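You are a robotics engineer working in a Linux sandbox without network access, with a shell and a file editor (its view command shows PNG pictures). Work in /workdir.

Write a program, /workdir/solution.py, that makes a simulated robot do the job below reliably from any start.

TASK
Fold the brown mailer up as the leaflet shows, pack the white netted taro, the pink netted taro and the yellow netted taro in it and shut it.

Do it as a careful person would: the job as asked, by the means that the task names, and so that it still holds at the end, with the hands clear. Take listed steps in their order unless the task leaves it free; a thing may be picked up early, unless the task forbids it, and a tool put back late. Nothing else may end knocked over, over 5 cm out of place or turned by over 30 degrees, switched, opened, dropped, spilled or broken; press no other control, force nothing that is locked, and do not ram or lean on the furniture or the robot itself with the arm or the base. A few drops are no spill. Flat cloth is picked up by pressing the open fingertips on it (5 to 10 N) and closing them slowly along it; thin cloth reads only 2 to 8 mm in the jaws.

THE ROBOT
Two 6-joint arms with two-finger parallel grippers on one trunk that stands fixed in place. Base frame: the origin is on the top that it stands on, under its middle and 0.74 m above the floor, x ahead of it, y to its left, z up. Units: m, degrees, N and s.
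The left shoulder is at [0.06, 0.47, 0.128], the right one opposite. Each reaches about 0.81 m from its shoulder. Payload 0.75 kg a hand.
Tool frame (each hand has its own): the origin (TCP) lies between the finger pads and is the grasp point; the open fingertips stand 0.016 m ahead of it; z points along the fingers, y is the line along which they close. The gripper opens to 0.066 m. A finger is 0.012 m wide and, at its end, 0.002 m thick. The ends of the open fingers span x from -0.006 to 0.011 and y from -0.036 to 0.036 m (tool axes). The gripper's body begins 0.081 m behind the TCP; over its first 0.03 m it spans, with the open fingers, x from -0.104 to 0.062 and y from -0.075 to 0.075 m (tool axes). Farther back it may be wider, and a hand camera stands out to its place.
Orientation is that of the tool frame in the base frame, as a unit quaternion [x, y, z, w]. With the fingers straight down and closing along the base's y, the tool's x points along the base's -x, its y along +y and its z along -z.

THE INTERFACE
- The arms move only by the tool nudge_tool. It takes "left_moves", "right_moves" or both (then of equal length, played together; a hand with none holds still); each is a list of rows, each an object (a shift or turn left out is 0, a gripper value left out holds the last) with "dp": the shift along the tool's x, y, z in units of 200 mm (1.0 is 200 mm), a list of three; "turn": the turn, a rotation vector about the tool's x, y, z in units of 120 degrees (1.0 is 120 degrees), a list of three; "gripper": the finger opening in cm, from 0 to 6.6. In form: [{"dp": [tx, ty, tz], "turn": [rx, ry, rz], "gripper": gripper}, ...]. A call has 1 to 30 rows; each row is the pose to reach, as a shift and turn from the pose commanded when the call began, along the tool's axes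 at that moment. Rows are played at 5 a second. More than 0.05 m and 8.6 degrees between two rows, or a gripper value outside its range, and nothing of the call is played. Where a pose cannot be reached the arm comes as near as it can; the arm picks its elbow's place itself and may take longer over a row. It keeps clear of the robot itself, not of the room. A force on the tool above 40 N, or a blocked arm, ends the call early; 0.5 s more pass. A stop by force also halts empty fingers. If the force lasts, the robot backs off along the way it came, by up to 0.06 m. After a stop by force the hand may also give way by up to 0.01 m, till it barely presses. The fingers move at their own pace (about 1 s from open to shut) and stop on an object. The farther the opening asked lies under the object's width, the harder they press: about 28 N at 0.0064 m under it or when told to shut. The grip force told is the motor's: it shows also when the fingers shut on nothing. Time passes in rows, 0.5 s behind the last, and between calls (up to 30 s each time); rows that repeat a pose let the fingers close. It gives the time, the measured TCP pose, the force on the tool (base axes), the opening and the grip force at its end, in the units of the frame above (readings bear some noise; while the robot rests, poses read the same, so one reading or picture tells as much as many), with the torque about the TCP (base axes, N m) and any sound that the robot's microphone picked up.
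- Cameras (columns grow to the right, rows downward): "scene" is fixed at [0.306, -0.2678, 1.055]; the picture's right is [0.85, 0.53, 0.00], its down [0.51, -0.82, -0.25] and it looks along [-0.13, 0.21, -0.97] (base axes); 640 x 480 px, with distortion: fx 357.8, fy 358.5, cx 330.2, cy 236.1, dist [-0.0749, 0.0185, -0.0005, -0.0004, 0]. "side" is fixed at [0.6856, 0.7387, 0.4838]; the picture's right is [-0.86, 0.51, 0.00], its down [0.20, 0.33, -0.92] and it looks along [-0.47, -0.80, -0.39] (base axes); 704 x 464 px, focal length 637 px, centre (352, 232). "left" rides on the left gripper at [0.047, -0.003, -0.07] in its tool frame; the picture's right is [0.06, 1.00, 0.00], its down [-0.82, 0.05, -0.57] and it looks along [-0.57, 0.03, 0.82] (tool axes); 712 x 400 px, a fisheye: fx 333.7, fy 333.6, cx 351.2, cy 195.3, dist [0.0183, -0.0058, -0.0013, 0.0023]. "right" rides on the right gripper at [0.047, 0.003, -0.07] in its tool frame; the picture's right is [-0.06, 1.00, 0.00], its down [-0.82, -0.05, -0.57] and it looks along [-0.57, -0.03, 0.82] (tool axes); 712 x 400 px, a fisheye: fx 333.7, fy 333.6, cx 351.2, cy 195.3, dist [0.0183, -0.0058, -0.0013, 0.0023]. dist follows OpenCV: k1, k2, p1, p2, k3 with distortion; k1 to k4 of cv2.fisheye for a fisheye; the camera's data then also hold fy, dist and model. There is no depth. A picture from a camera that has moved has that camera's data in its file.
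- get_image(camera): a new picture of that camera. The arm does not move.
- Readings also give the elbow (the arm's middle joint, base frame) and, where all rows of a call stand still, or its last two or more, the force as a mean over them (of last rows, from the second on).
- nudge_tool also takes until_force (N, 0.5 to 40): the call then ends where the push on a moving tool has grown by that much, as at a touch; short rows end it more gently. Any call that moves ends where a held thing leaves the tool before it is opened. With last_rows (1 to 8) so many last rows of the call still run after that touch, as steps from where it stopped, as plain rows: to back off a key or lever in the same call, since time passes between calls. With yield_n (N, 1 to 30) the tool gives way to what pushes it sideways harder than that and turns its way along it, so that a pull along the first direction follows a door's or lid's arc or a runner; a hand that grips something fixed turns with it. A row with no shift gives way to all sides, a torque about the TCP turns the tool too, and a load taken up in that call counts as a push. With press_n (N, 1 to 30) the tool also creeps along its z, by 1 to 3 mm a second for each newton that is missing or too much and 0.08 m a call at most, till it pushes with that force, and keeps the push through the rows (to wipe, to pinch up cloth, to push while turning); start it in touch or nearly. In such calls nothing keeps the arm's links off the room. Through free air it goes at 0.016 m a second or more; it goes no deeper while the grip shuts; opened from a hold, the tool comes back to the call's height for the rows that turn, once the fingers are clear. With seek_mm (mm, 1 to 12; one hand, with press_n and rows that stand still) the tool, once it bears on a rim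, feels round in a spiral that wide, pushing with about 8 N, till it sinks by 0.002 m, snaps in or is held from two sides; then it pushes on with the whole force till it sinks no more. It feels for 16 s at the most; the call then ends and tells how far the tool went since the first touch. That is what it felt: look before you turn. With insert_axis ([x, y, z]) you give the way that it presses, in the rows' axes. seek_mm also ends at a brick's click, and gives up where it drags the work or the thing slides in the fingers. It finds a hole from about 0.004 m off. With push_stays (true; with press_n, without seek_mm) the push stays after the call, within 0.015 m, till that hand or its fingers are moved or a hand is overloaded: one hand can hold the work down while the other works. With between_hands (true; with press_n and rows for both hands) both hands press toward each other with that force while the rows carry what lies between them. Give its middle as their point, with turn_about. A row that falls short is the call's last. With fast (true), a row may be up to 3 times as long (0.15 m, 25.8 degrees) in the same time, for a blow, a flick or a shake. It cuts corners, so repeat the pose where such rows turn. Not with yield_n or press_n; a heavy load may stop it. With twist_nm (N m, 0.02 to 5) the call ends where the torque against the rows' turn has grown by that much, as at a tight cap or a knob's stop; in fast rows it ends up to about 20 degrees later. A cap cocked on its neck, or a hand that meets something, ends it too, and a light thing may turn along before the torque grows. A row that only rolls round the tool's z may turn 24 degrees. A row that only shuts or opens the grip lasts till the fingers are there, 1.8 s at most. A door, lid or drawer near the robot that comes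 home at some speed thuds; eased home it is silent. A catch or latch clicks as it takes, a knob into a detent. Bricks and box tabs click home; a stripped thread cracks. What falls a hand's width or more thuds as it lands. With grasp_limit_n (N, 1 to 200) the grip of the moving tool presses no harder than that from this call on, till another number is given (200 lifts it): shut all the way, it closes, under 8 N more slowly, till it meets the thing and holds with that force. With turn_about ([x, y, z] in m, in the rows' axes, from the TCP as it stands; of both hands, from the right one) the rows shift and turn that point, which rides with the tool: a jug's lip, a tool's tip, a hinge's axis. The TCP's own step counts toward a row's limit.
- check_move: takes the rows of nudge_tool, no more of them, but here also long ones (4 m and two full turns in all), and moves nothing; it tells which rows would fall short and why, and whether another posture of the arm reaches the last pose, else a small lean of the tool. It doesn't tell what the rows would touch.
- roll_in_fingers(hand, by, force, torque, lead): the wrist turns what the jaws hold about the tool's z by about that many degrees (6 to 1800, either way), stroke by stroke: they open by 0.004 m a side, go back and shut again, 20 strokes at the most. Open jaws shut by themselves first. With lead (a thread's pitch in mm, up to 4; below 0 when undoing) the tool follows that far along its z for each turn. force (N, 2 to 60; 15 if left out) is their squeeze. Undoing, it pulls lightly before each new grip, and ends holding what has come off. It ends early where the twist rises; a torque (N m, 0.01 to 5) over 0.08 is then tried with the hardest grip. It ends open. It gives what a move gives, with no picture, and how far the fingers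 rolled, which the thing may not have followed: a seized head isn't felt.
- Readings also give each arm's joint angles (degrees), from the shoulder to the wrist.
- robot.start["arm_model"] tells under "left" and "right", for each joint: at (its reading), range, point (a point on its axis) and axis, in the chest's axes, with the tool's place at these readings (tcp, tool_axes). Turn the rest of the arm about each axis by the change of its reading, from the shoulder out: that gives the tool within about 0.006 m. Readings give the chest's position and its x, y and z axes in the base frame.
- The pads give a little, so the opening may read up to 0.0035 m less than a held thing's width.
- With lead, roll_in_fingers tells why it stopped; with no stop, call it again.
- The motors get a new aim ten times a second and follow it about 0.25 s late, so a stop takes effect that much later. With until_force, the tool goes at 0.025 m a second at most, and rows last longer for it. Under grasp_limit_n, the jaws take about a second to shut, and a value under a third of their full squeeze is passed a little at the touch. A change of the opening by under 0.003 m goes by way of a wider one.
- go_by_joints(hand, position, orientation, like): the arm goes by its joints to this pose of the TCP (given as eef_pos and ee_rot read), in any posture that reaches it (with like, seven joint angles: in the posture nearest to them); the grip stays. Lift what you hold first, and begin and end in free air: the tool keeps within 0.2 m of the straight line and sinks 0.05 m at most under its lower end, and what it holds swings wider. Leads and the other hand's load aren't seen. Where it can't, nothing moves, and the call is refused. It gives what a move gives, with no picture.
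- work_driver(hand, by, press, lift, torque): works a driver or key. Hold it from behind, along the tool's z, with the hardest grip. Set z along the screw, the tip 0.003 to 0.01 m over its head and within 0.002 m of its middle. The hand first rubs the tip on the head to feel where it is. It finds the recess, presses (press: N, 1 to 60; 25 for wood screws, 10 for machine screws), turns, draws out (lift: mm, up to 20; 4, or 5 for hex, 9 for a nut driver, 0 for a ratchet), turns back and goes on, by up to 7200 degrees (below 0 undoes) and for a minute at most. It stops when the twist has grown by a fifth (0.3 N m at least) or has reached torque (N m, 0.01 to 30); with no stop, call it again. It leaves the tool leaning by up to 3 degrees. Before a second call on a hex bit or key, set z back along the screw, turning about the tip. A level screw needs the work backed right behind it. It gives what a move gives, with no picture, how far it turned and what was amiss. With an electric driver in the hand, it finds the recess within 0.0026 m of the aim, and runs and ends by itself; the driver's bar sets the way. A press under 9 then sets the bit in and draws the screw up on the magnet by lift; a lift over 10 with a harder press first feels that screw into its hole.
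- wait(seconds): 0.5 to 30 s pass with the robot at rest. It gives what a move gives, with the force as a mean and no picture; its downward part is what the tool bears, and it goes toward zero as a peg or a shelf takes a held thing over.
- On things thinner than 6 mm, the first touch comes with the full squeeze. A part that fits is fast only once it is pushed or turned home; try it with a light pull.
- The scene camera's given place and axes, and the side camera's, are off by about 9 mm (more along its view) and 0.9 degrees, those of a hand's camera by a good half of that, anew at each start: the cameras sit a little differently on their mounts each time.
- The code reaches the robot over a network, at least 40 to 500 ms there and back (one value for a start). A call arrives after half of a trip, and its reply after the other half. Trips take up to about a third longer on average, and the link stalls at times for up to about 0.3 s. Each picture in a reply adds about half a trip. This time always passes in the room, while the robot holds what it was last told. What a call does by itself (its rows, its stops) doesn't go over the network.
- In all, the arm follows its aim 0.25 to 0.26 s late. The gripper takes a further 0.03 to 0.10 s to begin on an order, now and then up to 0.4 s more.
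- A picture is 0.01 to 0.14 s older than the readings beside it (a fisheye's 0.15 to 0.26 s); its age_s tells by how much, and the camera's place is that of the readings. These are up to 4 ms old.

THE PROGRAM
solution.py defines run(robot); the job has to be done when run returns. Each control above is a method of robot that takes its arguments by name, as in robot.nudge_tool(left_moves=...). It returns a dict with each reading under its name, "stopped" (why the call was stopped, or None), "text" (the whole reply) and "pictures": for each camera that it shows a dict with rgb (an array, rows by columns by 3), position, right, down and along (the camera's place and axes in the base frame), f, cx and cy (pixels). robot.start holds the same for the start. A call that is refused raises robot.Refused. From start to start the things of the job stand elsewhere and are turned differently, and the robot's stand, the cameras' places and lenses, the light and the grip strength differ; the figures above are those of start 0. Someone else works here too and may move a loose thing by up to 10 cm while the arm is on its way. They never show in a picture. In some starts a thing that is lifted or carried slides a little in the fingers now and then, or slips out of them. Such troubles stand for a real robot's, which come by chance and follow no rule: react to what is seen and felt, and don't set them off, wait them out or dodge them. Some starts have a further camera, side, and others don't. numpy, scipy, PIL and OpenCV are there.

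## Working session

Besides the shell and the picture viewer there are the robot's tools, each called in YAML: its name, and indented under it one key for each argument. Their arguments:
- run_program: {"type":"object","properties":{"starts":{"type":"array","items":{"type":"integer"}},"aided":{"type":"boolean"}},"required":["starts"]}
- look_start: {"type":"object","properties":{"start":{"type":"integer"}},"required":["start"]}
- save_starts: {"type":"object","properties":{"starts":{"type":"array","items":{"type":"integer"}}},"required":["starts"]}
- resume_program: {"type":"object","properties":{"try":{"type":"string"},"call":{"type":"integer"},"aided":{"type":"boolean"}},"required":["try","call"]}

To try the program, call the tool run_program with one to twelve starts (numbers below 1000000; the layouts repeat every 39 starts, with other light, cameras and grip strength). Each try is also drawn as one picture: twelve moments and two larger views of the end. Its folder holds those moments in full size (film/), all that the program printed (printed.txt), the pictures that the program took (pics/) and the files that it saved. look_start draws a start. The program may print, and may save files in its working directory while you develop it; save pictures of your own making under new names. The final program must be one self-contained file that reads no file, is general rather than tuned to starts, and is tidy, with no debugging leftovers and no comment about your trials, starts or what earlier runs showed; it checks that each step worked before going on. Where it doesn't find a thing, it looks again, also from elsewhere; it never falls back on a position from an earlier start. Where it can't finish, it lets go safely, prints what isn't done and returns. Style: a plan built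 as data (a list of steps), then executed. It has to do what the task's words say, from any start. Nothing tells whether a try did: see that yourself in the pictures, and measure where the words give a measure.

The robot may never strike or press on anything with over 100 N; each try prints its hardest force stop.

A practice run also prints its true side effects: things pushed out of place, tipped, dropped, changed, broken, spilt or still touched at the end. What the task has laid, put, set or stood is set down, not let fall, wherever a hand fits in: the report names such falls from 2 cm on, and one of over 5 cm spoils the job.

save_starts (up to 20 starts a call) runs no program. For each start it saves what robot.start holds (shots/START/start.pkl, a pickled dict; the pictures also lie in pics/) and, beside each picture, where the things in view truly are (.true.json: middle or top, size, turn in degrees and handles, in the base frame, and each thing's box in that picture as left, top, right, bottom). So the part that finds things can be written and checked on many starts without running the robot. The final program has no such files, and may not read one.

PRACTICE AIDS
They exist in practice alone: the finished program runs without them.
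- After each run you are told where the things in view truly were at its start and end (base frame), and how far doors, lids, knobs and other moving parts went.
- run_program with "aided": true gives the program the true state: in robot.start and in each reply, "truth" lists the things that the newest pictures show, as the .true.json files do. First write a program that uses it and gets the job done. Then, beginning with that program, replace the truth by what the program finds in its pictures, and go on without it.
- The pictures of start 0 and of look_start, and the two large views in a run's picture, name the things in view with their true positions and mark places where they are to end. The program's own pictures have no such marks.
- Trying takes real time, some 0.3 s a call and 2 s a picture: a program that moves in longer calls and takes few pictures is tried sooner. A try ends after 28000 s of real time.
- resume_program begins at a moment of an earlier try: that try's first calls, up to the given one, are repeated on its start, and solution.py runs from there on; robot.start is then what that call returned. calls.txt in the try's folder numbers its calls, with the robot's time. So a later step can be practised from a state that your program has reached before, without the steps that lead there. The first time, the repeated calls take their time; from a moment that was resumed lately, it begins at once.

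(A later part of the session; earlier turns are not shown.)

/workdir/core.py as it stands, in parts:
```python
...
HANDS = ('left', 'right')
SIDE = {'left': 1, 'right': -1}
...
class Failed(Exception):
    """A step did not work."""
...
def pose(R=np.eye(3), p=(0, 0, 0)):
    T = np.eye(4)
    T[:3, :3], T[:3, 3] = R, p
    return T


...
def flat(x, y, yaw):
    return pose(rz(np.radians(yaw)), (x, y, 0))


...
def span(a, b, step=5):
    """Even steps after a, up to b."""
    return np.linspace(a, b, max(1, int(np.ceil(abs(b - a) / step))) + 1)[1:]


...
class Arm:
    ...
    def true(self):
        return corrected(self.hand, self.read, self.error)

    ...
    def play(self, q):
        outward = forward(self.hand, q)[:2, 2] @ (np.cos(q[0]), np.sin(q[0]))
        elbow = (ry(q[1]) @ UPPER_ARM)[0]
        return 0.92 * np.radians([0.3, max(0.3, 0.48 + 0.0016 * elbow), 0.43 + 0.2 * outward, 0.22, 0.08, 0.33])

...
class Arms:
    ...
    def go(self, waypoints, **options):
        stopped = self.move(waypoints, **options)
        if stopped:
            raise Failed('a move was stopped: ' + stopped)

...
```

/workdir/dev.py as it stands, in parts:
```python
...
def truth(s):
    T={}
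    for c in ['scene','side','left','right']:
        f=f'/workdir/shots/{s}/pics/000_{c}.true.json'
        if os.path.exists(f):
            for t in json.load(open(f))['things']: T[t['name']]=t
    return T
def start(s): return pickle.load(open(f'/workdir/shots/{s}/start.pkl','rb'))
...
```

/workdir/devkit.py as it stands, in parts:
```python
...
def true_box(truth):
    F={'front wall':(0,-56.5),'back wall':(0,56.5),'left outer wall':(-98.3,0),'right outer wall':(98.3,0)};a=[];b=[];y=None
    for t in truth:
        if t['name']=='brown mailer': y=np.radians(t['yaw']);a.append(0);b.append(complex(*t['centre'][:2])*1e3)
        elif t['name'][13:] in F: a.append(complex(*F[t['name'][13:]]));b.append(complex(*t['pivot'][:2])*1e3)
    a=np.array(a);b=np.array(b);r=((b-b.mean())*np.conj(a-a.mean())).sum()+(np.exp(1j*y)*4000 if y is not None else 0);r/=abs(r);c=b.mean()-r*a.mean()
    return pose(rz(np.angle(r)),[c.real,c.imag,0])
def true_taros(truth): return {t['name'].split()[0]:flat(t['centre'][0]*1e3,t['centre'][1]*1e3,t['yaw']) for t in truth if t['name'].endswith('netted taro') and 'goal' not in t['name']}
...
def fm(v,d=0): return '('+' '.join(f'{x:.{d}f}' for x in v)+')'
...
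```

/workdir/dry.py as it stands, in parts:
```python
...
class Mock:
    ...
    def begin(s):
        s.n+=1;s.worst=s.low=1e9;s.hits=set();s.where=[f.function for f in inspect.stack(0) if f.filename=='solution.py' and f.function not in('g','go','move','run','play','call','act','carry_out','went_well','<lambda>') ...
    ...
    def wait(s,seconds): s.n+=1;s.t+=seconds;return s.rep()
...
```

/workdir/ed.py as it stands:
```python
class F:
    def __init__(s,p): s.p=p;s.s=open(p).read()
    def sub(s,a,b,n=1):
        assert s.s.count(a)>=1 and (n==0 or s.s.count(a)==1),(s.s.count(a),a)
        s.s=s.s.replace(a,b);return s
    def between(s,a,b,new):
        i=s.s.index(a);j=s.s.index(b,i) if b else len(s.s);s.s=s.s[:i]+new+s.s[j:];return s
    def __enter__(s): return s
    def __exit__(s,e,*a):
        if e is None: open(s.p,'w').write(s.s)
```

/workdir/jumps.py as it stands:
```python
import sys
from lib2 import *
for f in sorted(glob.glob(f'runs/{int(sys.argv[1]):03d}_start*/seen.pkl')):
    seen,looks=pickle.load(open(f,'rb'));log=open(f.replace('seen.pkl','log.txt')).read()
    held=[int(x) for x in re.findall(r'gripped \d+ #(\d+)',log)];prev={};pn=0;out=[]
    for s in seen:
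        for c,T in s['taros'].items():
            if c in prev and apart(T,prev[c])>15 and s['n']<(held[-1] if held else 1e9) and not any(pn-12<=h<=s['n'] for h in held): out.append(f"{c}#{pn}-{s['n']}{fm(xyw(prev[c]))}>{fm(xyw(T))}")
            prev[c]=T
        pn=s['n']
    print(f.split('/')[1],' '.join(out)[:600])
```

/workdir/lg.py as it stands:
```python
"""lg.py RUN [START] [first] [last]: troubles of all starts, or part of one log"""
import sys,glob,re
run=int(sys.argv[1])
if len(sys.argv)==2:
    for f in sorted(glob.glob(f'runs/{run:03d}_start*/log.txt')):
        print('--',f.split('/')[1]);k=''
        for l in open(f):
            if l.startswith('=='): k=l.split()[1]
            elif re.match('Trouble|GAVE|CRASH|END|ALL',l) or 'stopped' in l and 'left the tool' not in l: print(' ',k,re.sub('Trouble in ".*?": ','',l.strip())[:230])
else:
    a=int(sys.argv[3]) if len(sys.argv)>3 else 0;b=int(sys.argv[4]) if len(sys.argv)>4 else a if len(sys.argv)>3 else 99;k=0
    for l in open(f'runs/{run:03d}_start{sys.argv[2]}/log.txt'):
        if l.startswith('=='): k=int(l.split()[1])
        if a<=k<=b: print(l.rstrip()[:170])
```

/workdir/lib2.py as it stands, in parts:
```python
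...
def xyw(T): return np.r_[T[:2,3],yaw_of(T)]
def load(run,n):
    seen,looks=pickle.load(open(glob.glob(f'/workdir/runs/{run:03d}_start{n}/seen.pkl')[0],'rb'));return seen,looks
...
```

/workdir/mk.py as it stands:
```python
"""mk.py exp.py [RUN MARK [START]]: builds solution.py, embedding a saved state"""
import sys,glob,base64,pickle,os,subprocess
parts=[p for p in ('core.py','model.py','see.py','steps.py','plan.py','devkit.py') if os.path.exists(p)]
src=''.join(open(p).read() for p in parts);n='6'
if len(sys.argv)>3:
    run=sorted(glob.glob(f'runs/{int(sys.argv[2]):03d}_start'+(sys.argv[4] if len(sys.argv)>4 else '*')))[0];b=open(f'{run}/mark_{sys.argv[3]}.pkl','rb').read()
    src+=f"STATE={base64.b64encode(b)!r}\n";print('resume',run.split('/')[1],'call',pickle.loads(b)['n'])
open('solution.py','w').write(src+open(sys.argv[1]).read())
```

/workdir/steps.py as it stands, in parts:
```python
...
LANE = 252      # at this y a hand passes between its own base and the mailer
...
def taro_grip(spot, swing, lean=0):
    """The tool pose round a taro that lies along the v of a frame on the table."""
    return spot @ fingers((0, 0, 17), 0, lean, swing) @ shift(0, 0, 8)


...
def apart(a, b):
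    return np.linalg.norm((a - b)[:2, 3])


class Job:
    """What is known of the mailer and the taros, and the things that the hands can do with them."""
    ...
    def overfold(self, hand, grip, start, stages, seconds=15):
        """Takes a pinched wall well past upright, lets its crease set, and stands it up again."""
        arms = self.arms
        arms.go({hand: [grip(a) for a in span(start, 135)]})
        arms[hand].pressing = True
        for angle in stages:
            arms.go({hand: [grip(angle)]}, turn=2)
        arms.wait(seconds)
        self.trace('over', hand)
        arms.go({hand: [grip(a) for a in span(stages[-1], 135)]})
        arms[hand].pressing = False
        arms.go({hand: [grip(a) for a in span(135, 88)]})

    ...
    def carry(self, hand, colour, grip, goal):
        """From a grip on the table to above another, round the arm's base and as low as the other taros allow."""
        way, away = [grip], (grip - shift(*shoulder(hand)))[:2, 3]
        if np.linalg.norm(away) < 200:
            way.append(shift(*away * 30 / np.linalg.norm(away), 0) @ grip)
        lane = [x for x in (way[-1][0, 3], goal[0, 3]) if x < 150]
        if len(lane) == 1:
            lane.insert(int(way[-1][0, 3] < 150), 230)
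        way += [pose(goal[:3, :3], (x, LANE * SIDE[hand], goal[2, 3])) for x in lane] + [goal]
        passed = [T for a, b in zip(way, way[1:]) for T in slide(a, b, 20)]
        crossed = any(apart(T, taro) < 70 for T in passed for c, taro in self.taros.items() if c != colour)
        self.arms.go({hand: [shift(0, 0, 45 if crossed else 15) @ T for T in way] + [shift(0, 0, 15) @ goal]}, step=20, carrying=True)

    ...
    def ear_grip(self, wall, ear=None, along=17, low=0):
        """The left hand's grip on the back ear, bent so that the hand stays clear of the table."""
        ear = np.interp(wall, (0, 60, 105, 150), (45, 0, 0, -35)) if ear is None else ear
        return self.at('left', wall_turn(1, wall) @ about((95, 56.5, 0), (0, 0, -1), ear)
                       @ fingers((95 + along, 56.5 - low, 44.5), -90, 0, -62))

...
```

```bash
cd /workdir && python jumps.py 50; OMP_NUM_THREADS=1 timeout 280 python dry.py 29 -l 2>&1 | grep -v "raise_front\|^jump\|^!!" | tail -12 | cut -c1-200; grep -h "^\[look" runs/050_start*/log.txt | grep -o " d([^)]*)" | tr -d 'd()' | awk '{a=sqrt($1*$1+$2*$2); if(a>2.5) n++; if(a>m) m=a} END{print NR,n,m}'; python lg.py 50 21 18 | cut -c1-120; grep -c "err(" runs/050_start*/log.txt | tr '\n' ' ' | sed 's/runs.050_//g; s/.log.txt//g'
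```

```text
050_start0 
050_start2 
050_start21 
050_start25 
050_start29 
050_start3 
050_start30 
050_start32 
050_start4 
050_start5 
dry ok 407 calls 909 s
-440 267.0 267.0; -400 262.0 299.0; -360 262.0 299.0; -320 250.0 545.0; -280 165.0 547.0; -240 158.0 549.0; -200 148.0 528.0; -160 152.0 528.0; -120 213.0 522.0; -80 166.0 411.0; -40 146.0 403.0; 0 15
336 1 3.16228
== 18 pack the white taro
   white 0.85 err(1 3 7)
   white 0.80 err(1 1 7)
[gripped 30 #667] d(-0 0 -0) |e(-2 1 -1) F(3 -3 2) g45
   #669 stopped stopped in row 6 (right hand): the held thing left the tool; the commanded pose is now the measured one
EXC Failed('a move was stopped: stopped in row 6 (right hand): t ['pack:1064', 'move_aside:1046', 'carry:1006', 'go:295'
Trouble in "pack the white taro": a move was stopped: stopped in row 6 (right hand): the held thing left the tool; the c
[look (239 -6 80) #685] d(-0 0 -0)
[look (245 1 89) #705] d(-0 0 -0)
   white 0.86 err(-2 -0 4)
   white 0.85 err(0 0 4)
[gripped 0 #756] d(-1 1 -0) |e(0 2 -2) F(-1 -1 3) g39
[look (245 1 89) #761] d(-0 1 -0)
[down #768] d(-0 1 -0) |e(-1 -0 -0) F(0 -0 2) g39
   white 0.92 err(2 -1 1)
[look (245 1 89) #782] d(-0 0 -0)
start0:3 start2:18 start21:17 start25:18 start29:18 start3:18 start30:6 start32:18 start4:18 start5:18 
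```

```bash
cd /workdir && python lg.py 50 21 17 | tail -1 | cut -c1-100; python - <<'E'
from lib2 import *
for run in (49,50):
  for f in sorted(glob.glob(f'runs/{run:03d}_start*/seen.pkl')):
    n=int(f.split('start')[1].split('/')[0]);seen,looks=pickle.load(open(f,'rb'))
    try: t0=true_taros(truth(n).values());b0=true_box(list(truth(n).values()))
    except Exception as e: print(n,'?');continue
    print(n,[round(apart(t0[c],seen[0]['taros'][c])) for c in t0],round(apart(b0,looks[0]['box'])),end='; ')
seen,looks=load(50,21)
print()
for s in seen:
    if 640<s['n']<760: print(s['n'],s['camera'],{c[0]:fm(xyw(T)) for c,T in s['taros'].items() if c!='yellow'})
E
sed -n 664,680p runs/050_start21/calls.txt | tr '\n' ';'; ls runs/050_start21/film | tr '\n' ' '
```

```text
[look (255 0 90) #634] d(-0 0 -0)
1 [8, 8, 5] 6; 16 [1, 1, 4] 2; 19 [3, 3, 4] 3; 29 [2, 1, 1] 1; 6 [6, 6, 7] 7; 7 [4, 4, 4] 4; 0 [2, 2, 2] 2; 2 [4, 5, 11] 7; 21 [3, 3, 3] 3; 25 [3, 2, 3] 2; 29 [1, 1, 1] 1; 3 [4, 3, 5] 3; 30 [4, 4, 4] 4; 32 [2, 1, 3] 3; 4 [5, 5, 6] 5; 5 [7, 7, 6] 6; 
648 right {'w': '(94 -333 -163)', 'p': '(80 -254 174)'}
660 right {'w': '(94 -333 -163)', 'p': '(80 -254 174)'}
681 scene {'w': '(323 -538 -142)', 'p': '(80 -254 174)'}
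683 left {'w': '(323 -538 -142)', 'p': '(80 -254 174)'}
685 right {'w': '(323 -538 -142)', 'p': '(80 -254 174)'}
701 scene {'w': '(323 -538 -142)', 'p': '(80 -254 174)'}
703 left {'w': '(323 -538 -142)', 'p': '(80 -254 174)'}
705 right {'w': '(323 -538 -142)', 'p': '(80 -254 174)'}
707 scene {'w': '(323 -538 -142)', 'p': '(80 -254 174)'}
710 left {'w': '(323 -538 -142)', 'p': '(80 -254 174)'}
716 right {'w': '(323 -538 -142)', 'p': '(80 -254 174)'}
722 left {'w': '(323 -538 -142)', 'p': '(80 -254 174)'}
728 right {'w': '(323 -538 -142)', 'p': '(80 -254 174)'}
734 left {'w': '(323 -538 -142)', 'p': '(80 -254 174)'}
740 right {'w': '(323 -538 -142)', 'p': '(80 -254 174)'}
747 right {'w': '(323 -538 -142)', 'p': '(80 -254 174)'}
751 right {'w': '(323 -538 -142)', 'p': '(80 -254 174)'}
759 scene {'w': '(260 -254 173)', 'p': '(80 -254 174)'}
664 1129.8 s nudge_tool;665 1131.5 s nudge_tool;666 1133.7 s wait;667 1134.0 s get_image;668 1141.0 s nudge_tool;669 1143.0 s nudge_tool;670 1149.5 s nudge_tool;671 1151.1 s nudge_tool;672 1152.1 s nudge_tool;673 1152.3 s check_move;674 1153.9 s nudge_tool;675 1154.2 s check_move;676 1156.0 s nudge_tool;677 1159.2 s nudge_tool;678 1160.7 s nudge_tool;679 1161.7 s go_by_joints;680 1162.9 s wait;00_0s.png 01_725s.png 02_916s.png 03_1050s.png 04_1318s.png 05_1395s.png 06_1442s.png 07_1593s.png 08_1723s.png 09_1750s.png 10_1757s.png 11_1799s.png 
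```

```bash
cd /workdir && python - <<'E'
from ed import F
with F('steps.py') as f:
    f.sub("way += [pose(goal[:3, :3], (x, LANE * SIDE[hand], goal[2, 3])) for x in lane] + [goal]","way += [taro_grip(flat(x, LANE * SIDE[hand], 90), 22) for x in lane] + [goal]")
    f.sub("""        arms = self.arms
        for hand in sorted(HANDS, key=lambda h: arms[h].true()[2, 3]):""","""        arms = self.arms
        if self.carried:
            arms.wait(2)
        for hand in sorted(HANDS, key=lambda h: arms[h].true()[2, 3]):""")
E
cat > e22.py <<'E'
def run(robot):
    c=[t['centre'] for t in robot.start['truth'] if t['name']=='brown mailer'][0];near=lambda x,y: abs(c[0]-x)+abs(c[1]-y)<.003
    if near(.255,-.071):
        latch=Job.latch;tried=set()
        def once(J,hand):
            if hand not in tried: tried.add(hand);raise Failed('forced')
            latch(J,hand)
        Job.latch=once
    if near(.204,-.049):
        flat_ear=Job.pinch_flat_ear
        def half(J,*a):
            flat_ear(J,*a);J.arms.go({'left':[J.ear_grip(a) for a in span(0,62)]});J.arms.wait(5);raise Failed('forced')
        Job.pinch_flat_ear=half
    play(begin(robot))
E
python mk.py e22.py; OMP_NUM_THREADS=1 timeout 280 python dry.py 21 2>&1 | grep -v "raise_front\|^jump" | tail -12
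```

```text
!! 67 set_front>overfold>send apart 297 low 7 {('right', 'back')}
!! 368 shut>send apart 208 low 177 {('right', 'tuck')}
!! 382 shut>send apart 59 low 136 {('right', 'tuck')}
!! 383 shut>send apart 53 low 123 {('right', 'lid'), ('right', 'tuck')}
dry ok 392 calls 884 s
```

```bash
cd /workdir && ls && wc -l core.py model.py see.py steps.py plan.py devkit.py e22.py solution.py && cat e22.py && cat plan.py && cat devkit.py
```

```text
cal1.py
cal41.pkl
core.py
core_v1.py
core_v4.py
des.py
dev.py
devkit.py
dry.py
e1.py
e10.py
e11.py
e12.py
e13.py
e14.py
e15.py
e16.py
e17.py
e18.py
e19.py
e2.py
e20.py
e21.py
e22.py
e3.py
e4.py
e5.py
e6.py
e7.py
e8.py
e9.py
ed.py
f.txt
fing.py
fing2.py
fit0.pkl
fit0.py
fr1.py
g1.py
geo0.py
jumps.py
kin0.py
lg.py
lib0.py
lib1.py
lib2.py
mk.py
mo.py
model.py
mos.py
pics
plan.py
runs
see.py
see_v1.py
see_v2.py
shots
solution.py
start0
steps.py
steps_v1.py
steps_v2.py
steps_v3.py
steps_v4.py
t1.py
t10.py
t11.py
t12.py
t13.py
t14.py
t15.py
t16.py
t17.py
t18.py
t19.py
t2.py
t20.py
t21.py
t22.py
t3.py
t4.pkl
t4.py
t5.py
t6.py
t7.py
t8.py
t9.py
v
   374 core.py
    40 model.py
   281 see.py
   718 steps.py
    60 plan.py
   104 devkit.py
    14 e22.py
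  1591 solution.py
  3182 total
def run(robot):
    c=[t['centre'] for t in robot.start['truth'] if t['name']=='brown mailer'][0];near=lambda x,y: abs(c[0]-x)+abs(c[1]-y)<.003
    if near(.255,-.071):
        latch=Job.latch;tried=set()
        def once(J,hand):
            if hand not in tried: tried.add(hand);raise Failed('forced')
            latch(J,hand)
        Job.latch=once
    if near(.204,-.049):
        flat_ear=Job.pinch_flat_ear
        def half(J,*a):
            flat_ear(J,*a);J.arms.go({'left':[J.ear_grip(a) for a in span(0,62)]});J.arms.wait(5);raise Failed('forced')
        Job.pinch_flat_ear=half
    play(begin(robot))


# ---------------------------------------------------------------- the plan
# A step's creases are looked for after it; done tells from what was last seen whether it has worked.

Step = namedtuple('Step', 'what act arguments creases done')
ATTEMPTS = 4


def folding(what, act, arguments, crease, least, *others):
    return Step(what, act, arguments, (crease, *others), lambda job, *_: job.fold[crease] >= least)


PLAN = [
    Step('find the flat mailer', Job.survey, (), (), lambda job: job.box is not None),
    *[Step(f'find the {c} taro', Job.find, (c,), (), lambda job, c: c in job.taros) for c in COLOURS],
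    *[Step(f'move the {c} taro out of the way', Job.put_aside, (c,), (), Job.is_clear) for c in COLOURS],
    Step("slide the mailer to the table's edge", Job.drag, (), (), Job.overhangs),
    folding('fold up the front wall', Job.raise_front, (), 'front', 50),
    folding('make the front wall stay upright', Job.set_front, (), 'front', 84),
    folding('fold up the back wall', Job.raise_back, (), 'back', 45, ('back ear', 1)),
    folding('make the back wall stay upright', Job.set_back, (), 'back', 80),
    *[folding(f'fold in the {hand} {ear}', Job.fold_ear, (hand, ear), (ear, SIDE[hand]), 68)
      for ear in ('back ear', 'front ear') for hand in HANDS],
    *[folding(f'roll over and lock the {hand} side wall', Job.roll_side, (hand,), ('outer', SIDE[hand]), 78,
              ('top', SIDE[hand]), ('inner', SIDE[hand])) for hand in HANDS[::-1]],
    *[Step(f'pack the {c} taro', Job.pack, (c, *spot), (), lambda job, c, *_: job.is_packed(c))
      for c, spot in zip(COLOURS, ((-45, -6), (0, 19), (45, -6)))],
    *[folding(f'fold in the {hand} wing of the lid', Job.fold_wing, (hand,), ('wing', SIDE[hand]), 68) for hand in HANDS[::-1]],
    folding('bend the tuck flap', Job.bend_tuck, (), 'tuck', 36),
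    folding('shut the lid', Job.shut, (), 'lid', 82, ('wing', 1), ('wing', -1)),
]


def carry_out(job, step):
    """Tries a step till it is seen to have worked."""
    def went_well(action, *arguments):
        try:
            action(job, *arguments)
            return True
        except (Failed, job.robot.Refused) as trouble:
            print(f'Trouble in "{step.what}": {trouble}')
            return False
    for _ in range(ATTEMPTS):
        if step.done(job, *step.arguments):
            return True
        went_well(step.act, *step.arguments)
        went_well(Job.recover)
        if job.box is not None and not (went_well(Job.look, *step.creases) or went_well(Job.look_from_elsewhere)):
            return False
    return step.done(job, *step.arguments)


def run(robot):
    job = Job(robot)
    for number, step in enumerate(PLAN):
        if not carry_out(job, step):
            print('Not done: ' + '; '.join(rest.what for rest in PLAN[number:]))
            return
    print('The mailer is folded, packed and shut.')

# ================================================================ development aids
import pickle, base64, time, sys, traceback
KEY={'front wall':'front','back wall':'back','lid':'lid','tuck flap':'tuck',**{f'{w} {a}':(b,s) for w,s in(('right',1),('left',-1)) for a,b in (('front ear','front ear'),('back ear','back ear'),('outer wall','outer'),('wall top','top'),('inner wall','inner'),('lid wing','wing'))}}
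def short(k): return k if isinstance(k,str) else ''.join(w[0] for w in k[0].split())+'-+'[k[1]>0]
DRY=False;TRUTH=False;VAR={}
class Counted:
    def __init__(s,r,n=0): s.r=r;s.n=n;s.start=r.start;s.Refused=r.Refused;s.known={};s.prev={};s.G=np.eye(4);s.take(r.start)
    def take(s,o):
        if o.get('truth'): s.truth=o['truth'];s.known.update({t['name']:t for t in s.truth})
    def __getattr__(s,k):
        f=getattr(s.r,k)
        def g(**kw):
            s.n+=1;o=f(**kw);s.take(o)
            for l in o.get('text','').splitlines():
                if l.startswith('heard'): print('   #%d'%s.n,l[:60])
            if o.get('stopped'): print('   #%d stopped'%s.n,o['stopped'][:110])
            return o
        return g
    def box(s): return s.G@true_box(s.truth if any(t['name']=='brown mailer' for t in s.truth) else s.known.values())
    def fold(s): return {KEY[n[13:]]:t['now'] for n,t in s.known.items() if n[13:] in KEY}
    def taros(s): return {k:s.G@T for k,T in true_taros(s.known.values()).items()}
def true_box(truth):
    F={'front wall':(0,-56.5),'back wall':(0,56.5),'left outer wall':(-98.3,0),'right outer wall':(98.3,0)};a=[];b=[];y=None
    for t in truth:
        if t['name']=='brown mailer': y=np.radians(t['yaw']);a.append(0);b.append(complex(*t['centre'][:2])*1e3)
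        elif t['name'][13:] in F: a.append(complex(*F[t['name'][13:]]));b.append(complex(*t['pivot'][:2])*1e3)
    a=np.array(a);b=np.array(b);r=((b-b.mean())*np.conj(a-a.mean())).sum()+(np.exp(1j*y)*4000 if y is not None else 0);r/=abs(r);c=b.mean()-r*a.mean()
    return pose(rz(np.angle(r)),[c.real,c.imag,0])
def true_taros(truth): return {t['name'].split()[0]:flat(t['centre'][0]*1e3,t['centre'][1]*1e3,t['yaw']) for t in truth if t['name'].endswith('netted taro') and 'goal' not in t['name']}
def xyw(T): return np.r_[T[:2,3],yaw_of(T)]
def fm(v,d=0): return '('+' '.join(f'{x:.{d}f}' for x in v)+')'
def show(tag,J,hs=()):
    R=J.robot;A=J.arms;o=[]
    if R.known:
        o.append('d'+fm(xyw(inv(J.box)@R.box())));t=R.known['brown mailer']['tilt'];o+=[f't{t}']*(t>0)
        for k,v in R.fold().items():
            if abs(v-R.prev.get(k,0))>2.5: R.prev[k]=v;o.append(f'{short(k)}={v:.0f}')
    for h in hs:
        P=[2.7,0,16];e=apply(inv(J.box)@A[h].true(),P)-apply(inv(J.box)@A[h].aim,P)
        o.append(f'|e{fm(e)} F{fm(J.box[:3,:3].T@A.force(h))} g{A.opening(h):.0f}')
    print(f"[{tag} #{R.n}]",' '.join(o))
def _trace(J,tag,*hs):
    if DRY: return
    if J.robot.known: J.arms.call('get_image',camera='scene')
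    show(tag,J,hs)
def _note(J,c,score,T):
    e=xyw(inv(J.robot.taros()[c])@T) if c in J.robot.taros() else np.zeros(3);e[2]=wrap(e[2],180);print(f'   {c} {score:.2f} err{fm(e)}')
Job.trace=_trace;Job.note=_note
_look,_survey,_view=Job.look,Job.survey,Job.view
def _survey2(J):
    R=J.robot
    if DRY: J.jump_home();J.box=R.box();J.edge=356;J.scene=np.eye(4);return
    _survey(J)
    if R.known: R.G=J.box@inv(R.box())
    print('survey',fm(xyw(J.box)),'edge',J.edge,'gauge',fm(xyw(R.G),1))
def _view2(J,c):
    if DRY: return J
    v=_view(J,c);R=J.robot;J.seen.append(dict(n=R.n,camera=c,T=v.T.copy(),doubt=v.doubt,lens={k:x for k,x in v.lens.items() if k!='rgb'},png=cv2.imencode('.png',v.lens['rgb'])[1],taros=R.taros()));return v
def _look2(J,*creases,**kw):
    R=J.robot
    if DRY: return
    guess=J.box,dict(J.fold);k=len(J.seen)
    try: _look(J,*creases,**kw)
    finally:
        B,F=(R.box(),R.fold()) if R.known else (None,None);J.looks.append(dict(n=R.n,views=list(range(k,len(J.seen))),guess=guess,creases=creases,locked=set(J.locked),box=B,fold=F,got=(J.box,dict(J.fold))))
    if not R.known: print(f'[look #{R.n}]',fm(xyw(J.box)),' '.join(f'{short(k)}={J.fold[k]:.0f}' for k in creases));return
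    show('look '+fm(xyw(B))+''.join(f' !{short(k)}{J.fold.get(k,0)-F[k]:+.0f}' for k in F if abs(J.fold.get(k,0)-F[k])>(3 if k in('front','back','lid') else 7)),J)
    if TRUTH: J.box,J.fold=B,{**J.fold,**F}
Job.survey=_survey2;Job.look=_look2;Job.view=_view2;Job.seen=[];Job.looks=[];Job.last=None
_find_taro=find_taro
def find_taro(view,colour,near=None,within=150):
    if not DRY: return _find_taro(view,colour,near,within)
    T=view.taros.get(colour,view.robot.taros()[colour])
    return 1,T if within==150 else flat(*near,0)
def mark(name,J):
    A=J.arms
    pickle.dump(dict(n=J.robot.n,arm={h:A[h].__dict__ for h in HANDS},reply={k:v for k,v in A.reply.items() if k!='pictures'},R={k:getattr(J.robot,k) for k in('G','known','prev')},
        job={k:v for k,v in J.__dict__.items() if k not in('robot','arms')}),open(f'mark_{name}.pkl','wb'))
def begin(robot):
    S=pickle.loads(base64.b64decode(STATE)) if 'STATE' in globals() else None
    J=Job.last=Job(Counted(robot,S['n'] if S else 0))
    if S:
        J.__dict__.update(S['job']);J.robot.__dict__.update(S['R'])
        for h in HANDS: J.arms[h].__dict__.update(S['arm'][h])
    return J
def play(J,first=0,last=99):
    out=sys.stdout
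    if not DRY: sys.stdout=open('log.txt','w',buffering=1)
    try:
        for k,step in list(enumerate(PLAN))[first:last+1]:
            print('==',k,step.what)
            def act(*a):
                try: getattr(Job,step.act.__name__.strip('_2'))(*a)
                except Exception as e: print('EXC',repr(e)[:60],[f'{f.name}:{f.lineno}' for f in traceback.extract_tb(e.__traceback__)][1:5],file=sys.stderr if DRY else sys.stdout);raise
            if not carry_out(J,step._replace(act=act)): print('GAVE UP',k,file=sys.stderr if DRY else sys.stdout);break
            mark(k,J)
        else: print('ALL DONE')
    except Exception as e:
        print('CRASH',repr(e)[:200],[f'{f.name}:{f.lineno}' for f in traceback.extract_tb(e.__traceback__)][1:6],file=sys.stderr if DRY else sys.stdout)
    if J.robot.known and not DRY: print('END',{short(k):round(v) for k,v in J.robot.fold().items()},[fm(xyw(inv(J.robot.box())@T)) for T in J.robot.taros().values()])
    sys.stdout=out;pickle.dump((J.seen,J.looks),open('seen.pkl','wb'))
def pick_var(robot,options):
    VAR.update(options[int(abs(robot.start['left_eef_pos'][0])*1e4)%len(options)]);print(VAR)
```

```bash
cd /workdir && cat core.py
```

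```text
import re
from collections import namedtuple

import cv2
import numpy as np
from scipy import ndimage, optimize
from scipy.spatial.transform import Rotation

# ---------------------------------------------------------------- geometry (mm, 4x4 poses)

HANDS = ('left', 'right')
SIDE = {'left': 1, 'right': -1}
OTHER = {'left': 'right', 'right': 'left'}


class Failed(Exception):
    """A step did not work."""


def sind(a):
    return np.sin(np.radians(a))


def cosd(a):
    return np.cos(np.radians(a))


def rx(a):
    c, s = np.cos(a), np.sin(a)
    return np.array([[1, 0, 0], [0, c, -s], [0, s, c]])


def ry(a):
    c, s = np.cos(a), np.sin(a)
    return np.array([[c, 0, s], [0, 1, 0], [-s, 0, c]])


def rz(a):
    c, s = np.cos(a), np.sin(a)
    return np.array([[c, -s, 0], [s, c, 0], [0, 0, 1]])


def spin(v):
    return cv2.Rodrigues(np.asarray(v, float).reshape(3, 1))[0]


def rotvec(R):
    return Rotation.from_matrix(R).as_rotvec()


def pose(R=np.eye(3), p=(0, 0, 0)):
    T = np.eye(4)
    T[:3, :3], T[:3, 3] = R, p
    return T


def inv(T):
    return pose(T[:3, :3].T, -T[:3, :3].T @ T[:3, 3])


def apply(T, points):
    return np.asarray(points, float) @ T[:3, :3].T + T[:3, 3]


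def about(point, axis, degrees):
    """The turn about a line."""
    R = spin(np.radians(degrees) * np.asarray(axis, float))
    return pose(R, point - R @ np.asarray(point, float))


def shift(x, y, z):
    return pose(p=(x, y, z))


def flat(x, y, yaw):
    return pose(rz(np.radians(yaw)), (x, y, 0))


def twisted(v, point):
    """A small motion: a shift v[:3] in mm and a turn v[3:] in degrees about a point."""
    R = spin(np.radians(v[3:]))
    return pose(R, point + v[:3] - R @ point)


def span(a, b, step=5):
    """Even steps after a, up to b."""
    return np.linspace(a, b, max(1, int(np.ceil(abs(b - a) / step))) + 1)[1:]


def yaw_of(T):
    return np.degrees(np.arctan2(T[1, 0], T[0, 0]))


def wrap(degrees, period=360):
    return (degrees + period / 2) % period - period / 2


# ---------------------------------------------------------------- the arms

UPPER_ARM, FOREARM, HAND = np.array([59.55, 0, 300]), 300., 199.7
TOOL = np.array([[0, 0, 1], [0, 1, 0], [-1, 0, 0.]])
LIMITS = np.radians([[-175, 175], [-104, 70], [-88, 88], [-175, 175], [-105, 126], [-175, 175]])
OPEN = 66.


def shoulder(hand):
    return np.array([60, 470 * SIDE[hand], 128.])


def forward(hand, q):
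    R = rz(q[0]) @ ry(q[1])
    elbow = shoulder(hand) + R @ UPPER_ARM
    R = R @ ry(q[2])
    wrist = elbow + R[:, 0] * FOREARM
    R = R @ rx(q[3]) @ ry(q[4]) @ rx(q[5]) @ TOOL
    return pose(R, wrist + R[:, 2] * HAND)


def corrected(hand, q, error):
    """The true tool pose; error holds the offsets of the joints (6), of the arm's base (6) and of its camera (6)."""
    return twisted(error[6:12], shoulder(hand)) @ forward(hand, q + np.radians(error[:6]))


def inverse(hand, T, near=None):
    """The joint angles for a tool pose, or None where it is out of reach."""
    w = T[:3, 3] - T[:3, 2] * HAND - shoulder(hand)
    d, upper = np.linalg.norm(w), np.linalg.norm(UPPER_ARM)
    if not 60 < d < upper + FOREARM - 1:
        return None
    waist, rise = np.arctan2(w[1], w[0]), np.arctan2(w[2], np.hypot(w[0], w[1]))
    b = np.arctan2(UPPER_ARM[2], UPPER_ARM[0]) - rise - np.arccos((upper**2 + d*d - FOREARM**2) / (2*upper*d))
    c = -rise + np.arccos((FOREARM**2 + d*d - upper**2) / (2*FOREARM*d))
    M = (rz(waist) @ ry(c)).T @ T[:3, :3] @ TOOL.T
    pitch, roll, twist = np.arccos(np.clip(M[0, 0], -1, 1)), np.arctan2(M[1, 0], -M[2, 0]), np.arctan2(M[0, 1], M[0, 2])
    ways = [np.array([waist, b, c - b, roll, pitch, twist]),
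            np.array([waist, b, c - b, roll + np.pi, -pitch, twist + np.pi])]
    if near is None:
        return ways[0]
    for q in ways:
        q[3::2] += 2*np.pi * np.round((near[3::2] - q[3::2]) / (2*np.pi))
    return min(ways, key=lambda q: np.abs(q - near).sum())


def joints(hand, reply):
    """The motors' angles in a reply, refined by the more finely read tool position."""
    q = np.radians(np.array(reply[hand + '_joint angles'], float)[[0, 1, 3, 4, 5, 6]])
    q[2] -= np.pi / 2
    if hand == 'left':
        q[[0, 3, 5]] *= -1
    p = forward(hand, q)[:3, 3]
    J = np.array([(forward(hand, q + 1e-5 * e)[:3, 3] - p) / 1e-5 for e in np.eye(6)]).T
    miss = np.array(reply[hand + '_eef_pos']) * 1e3 - p
    return q + J.T @ np.linalg.solve(J @ J.T + 3600 * np.eye(3), miss)


def rows(T, grip, waypoints, step, turn):
    """Short, even steps through waypoints, each a pose or (pose or None, opening)."""
    out = []
    for w in waypoints:
        W, goal = w if isinstance(w, tuple) else (w, grip)
        W = T if W is None else W
        rv, d = rotvec(T[:3, :3].T @ W[:3, :3]), W[:3, 3] - T[:3, 3]
        n = max(1, int(np.ceil(max(np.linalg.norm(d) / step, np.degrees(np.linalg.norm(rv)) / turn) - 1e-6)))
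        out += [(pose(T[:3, :3] @ spin(rv * i / n), T[:3, 3] + d * i / n), grip + (goal - grip) * i / n)
                for i in range(1, n + 1)]
        T, grip = W, goal
    return out


class Arm:
    """One arm: its calibration, its aim, and a model of the play that friction leaves in its joints."""

    def __init__(self, hand, reply):
        self.hand = hand
        self.error = np.zeros(18)
        self.sag = np.zeros(6)          # read angle minus commanded angle, without friction
        self.way = np.zeros(6)          # side of its play on which each joint lies, -1 to 1
        self.read = joints(hand, reply)
        self.grip = min(OPEN, reply[hand + '_opening'] * 1e3)
        self.pressing = False
        self.halt()

    def halt(self):
        """The command is now the measured pose."""
        self.sent = self.read.copy()
        self.aim = self.true()

    def true(self):
        return corrected(self.hand, self.read, self.error)

    def behind(self):
        return np.linalg.norm((self.true() - self.aim)[:3, 3])

    def solve(self, T, near=None):
        """The readings of the joints at a true pose, or None where it is out of reach."""
        base, offset = twisted(self.error[6:12], shoulder(self.hand)), np.radians(self.error[:6])
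        q = inverse(self.hand, inv(base) @ T, None if near is None else near + offset)
        return None if q is None else q - offset

    def play(self, q):
        outward = forward(self.hand, q)[:2, 2] @ (np.cos(q[0]), np.sin(q[0]))
        elbow = (ry(q[1]) @ UPPER_ARM)[0]
        return 0.92 * np.radians([0.3, max(0.3, 0.48 + 0.0016 * elbow), 0.43 + 0.2 * outward, 0.22, 0.08, 0.33])

    def commands(self, path):
        """For true poses, the joint commands that lead there and the sides of the play that they take up."""
        out, way, sent, goal = [], self.way.copy(), self.sent, self.sent
        at = self.solve(self.aim, self.read) if self.pressing else self.read.copy()
        for T, grip in path:
            q = self.solve(T, at)
            if q is None:
                raise Failed(f'the {self.hand} arm cannot reach {np.round(T[:3, 3])}')
            moves = np.abs(q - at) > np.radians(0.07)
            way = np.where(moves, np.sign(q - at), way)
            at = np.where(moves, q, at)
            goal = np.where(moves, q - self.sag + self.play(q) * way, goal)
            D = inv(forward(self.hand, sent)) @ forward(self.hand, goal)
            sent = sent + (goal - sent) / max(1, np.linalg.norm(D[:3, 3]) / 46, np.linalg.norm(rotvec(D[:3, :3])) / np.radians(8))
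            if (sent < LIMITS[:, 0]).any() or (sent > LIMITS[:, 1]).any():
                raise Failed(f'the {self.hand} arm meets a joint limit {np.round(np.degrees(sent))}')
            out.append((T, grip, sent, way))
        return out

    def table(self, plan):
        """The commands as rows for the robot."""
        back = inv(forward(self.hand, self.sent))
        steps = [(back @ forward(self.hand, sent), grip) for _, grip, sent, _ in plan]
        return [{'dp': (D[:3, 3] / 200).tolist(), 'turn': (np.degrees(rotvec(D[:3, :3])) / 120).tolist(),
                 'gripper': float(np.clip(grip / 10, 0, 6.6))} for D, grip in steps]

    def observe(self, reply, learn):
        before, self.read = self.read, joints(self.hand, reply)
        lag, play = self.read - self.sent, self.play(self.read)
        if learn and not self.pressing and np.abs(lag).max() < np.radians(4):
            moved = np.abs(self.read - before) > np.radians(0.1)
            self.sag = np.where(moved, lag + play * self.way, np.clip(self.sag, lag - play, lag + play))


class Arms:
    """Moves the hands along true poses."""

    def __init__(self, robot):
        self.robot, self.reply, self.clicks = robot, robot.start, 0
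        self.arm = {h: Arm(h, robot.start) for h in HANDS}

    def __getitem__(self, hand):
        return self.arm[hand]

    def call(self, control, **arguments):
        """Calls one of the robot's controls, and counts the clicks that are heard meanwhile."""
        reply = getattr(self.robot, control)(**arguments)
        self.clicks += sum(line.count('click') for line in reply['text'].splitlines() if line.startswith('heard'))
        return reply

    def force(self, hand):
        return np.array(self.reply[hand + '_ft_force'])

    def opening(self, hand):
        return self.reply[hand + '_opening'] * 1e3

    def move(self, waypoints, step=30, turn=5.5, carrying=False, **options):
        """waypoints: for each hand a list of poses or of (pose, opening). Returns why it was stopped, or None.
        Card that slides along the fingers counts as lost, so such a stop ends the move only when carrying."""
        for _ in range(12):
            paths = {h: rows(self[h].aim, self[h].grip, w, step, turn) for h, w in waypoints.items()}
            n = max(map(len, paths.values()))
            paths = {h: p + p[-1:] * (n - len(p)) for h, p in paths.items()}
            for h, p in paths.items():
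                self[h].commands(p)
            for first in range(0, n, 30):
                stopped = self.send({h: p[first:first + 30] for h, p in paths.items()}, options)
                if stopped:
                    break
            if not stopped or carrying or 'left the tool' not in stopped:
                break
            row = re.search(r'row (\d+)', stopped)
            waypoints = {h: p[min(first + int(row[1]) - 1 if row else n, n - 1):] for h, p in paths.items()}
        return stopped

    def send(self, paths, options):
        plans = {h: self[h].commands(path) for h, path in paths.items()}
        self.reply = self.call('nudge_tool', **{h + '_moves': self[h].table(plan) for h, plan in plans.items()}, **options)
        stopped = self.reply['stopped'] or next((k for k in self.reply if 'out of reach' in k), None)
        for h, plan in plans.items():
            self[h].aim, self[h].grip, self[h].sent, self[h].way = plan[-1]
        for h in HANDS:
            self[h].observe(self.reply, h in plans and not stopped)
            if stopped:
                self[h].halt()
        if any(not self[h].pressing and self[h].behind() > 20 for h in plans):
            return 'a hand is held back'
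        return stopped

    def go(self, waypoints, **options):
        stopped = self.move(waypoints, **options)
        if stopped:
            raise Failed('a move was stopped: ' + stopped)

    def wait(self, seconds):
        self.reply = self.call('wait', seconds=seconds)
        for arm in self.arm.values():
            arm.observe(self.reply, False)

    def allows(self, hand, poses):
        """Whether the arm can go through these poses without meeting a limit or the robot itself."""
        arm = self[hand]
        try:
            plan = arm.commands(rows(arm.aim, arm.grip, poses, 36, 6.5))
            return 'short' not in self.robot.check_move(**{hand + '_moves': arm.table(plan[-30:])})['text']
        except (Failed, self.robot.Refused):
            return False

    def settle(self, *hands, within=0.8):
        for _ in range(3):
            off = [h for h in hands if self[h].behind() > within]
            if not off:
                return
            self.go({h: [self[h].aim] for h in off})

    def postures(self, hand, poses):
        """The postures at the first pose from which the arm can follow all the poses, as (margin, joints)."""
        first, out = self[hand].solve(poses[0]), []
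        if first is None:
            return out
        for start in (first, first * (1, 1, 1, 1, -1, 1) - np.pi * np.sign(first) * (0, 0, 0, 1, 0, 1)):
            q, margin = start, np.pi
            for T, _ in rows(poses[0], 0, poses, 20, 4):
                before, q = q, self[hand].solve(T, q)
                if q is None:
                    return out
                margin = min(margin, (q - LIMITS[:, 0]).min(), (LIMITS[:, 1] - q).min(), 0.6 - np.abs(q - before).max())
            out.append((np.degrees(margin), start))
        return out

    def enter(self, hand, poses):
        """Goes to the first of the poses, which lies in free air, in a posture that suits them all."""
        arm = self[hand]
        ways = self.postures(hand, [arm.aim] + poses)
        if any(margin > 6 and np.abs(q - arm.read).max() < 1 for margin, q in ways):
            return self.go({hand: poses[:1]}, step=32, turn=6)
        margin, q = max(self.postures(hand, poses), key=lambda way: way[0], default=(0, None))
        if margin < 3:
            raise Failed(f'the {hand} arm cannot follow the move from {np.round(poses[0][:3, 3])}')
        self.jump(hand, q)

    def jump(self, hand, q):
        """Goes through free air by the joints; this also sets the command exactly."""
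        arm, M, like = self[hand], forward(hand, q), q.copy()
        if hand == 'left':
            like[[0, 3, 5]] *= -1
        like = np.insert(np.degrees(like) + (0, 0, 90, 0, 0, 0), 2, 0)
        self.reply = self.call('go_by_joints', hand=hand, position=(M[:3, 3] / 1e3).tolist(), like=like.tolist(),
                               orientation=Rotation.from_matrix(M[:3, :3]).as_quat().tolist())
        arm.way, arm.sent, arm.aim = np.sign(q - arm.read), q, corrected(hand, q, arm.error)
        arm.observe(self.reply, not self.reply['stopped'])
        if self.reply['stopped']:
            arm.halt()


DOWN = np.array([[0, 1, 0], [1, 0, 0], [0, 0, -1.]])
MIRROR = np.diag([-1., 1, 1, 1])


def fingers(point, heading, tilt=0, swing=0, across=0, edge=2.7):
    """The tool pose with a fingertip at a point. The fingers close along the heading and point down, tilted toward
    the heading and swung toward the tool's x; across and edge place the point along the tool's y and x."""
    R = rz(np.radians(heading)) @ DOWN @ rx(-np.radians(tilt)) @ ry(np.radians(swing))
    return pose(R, np.asarray(point, float) - R @ (edge, across, 16))


def mirrored(T, side):
    """A tool pose laid out for the mailer's right side, for either side."""
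    return T if side > 0 else MIRROR @ T @ np.diag([1., -1, 1, 1])
```

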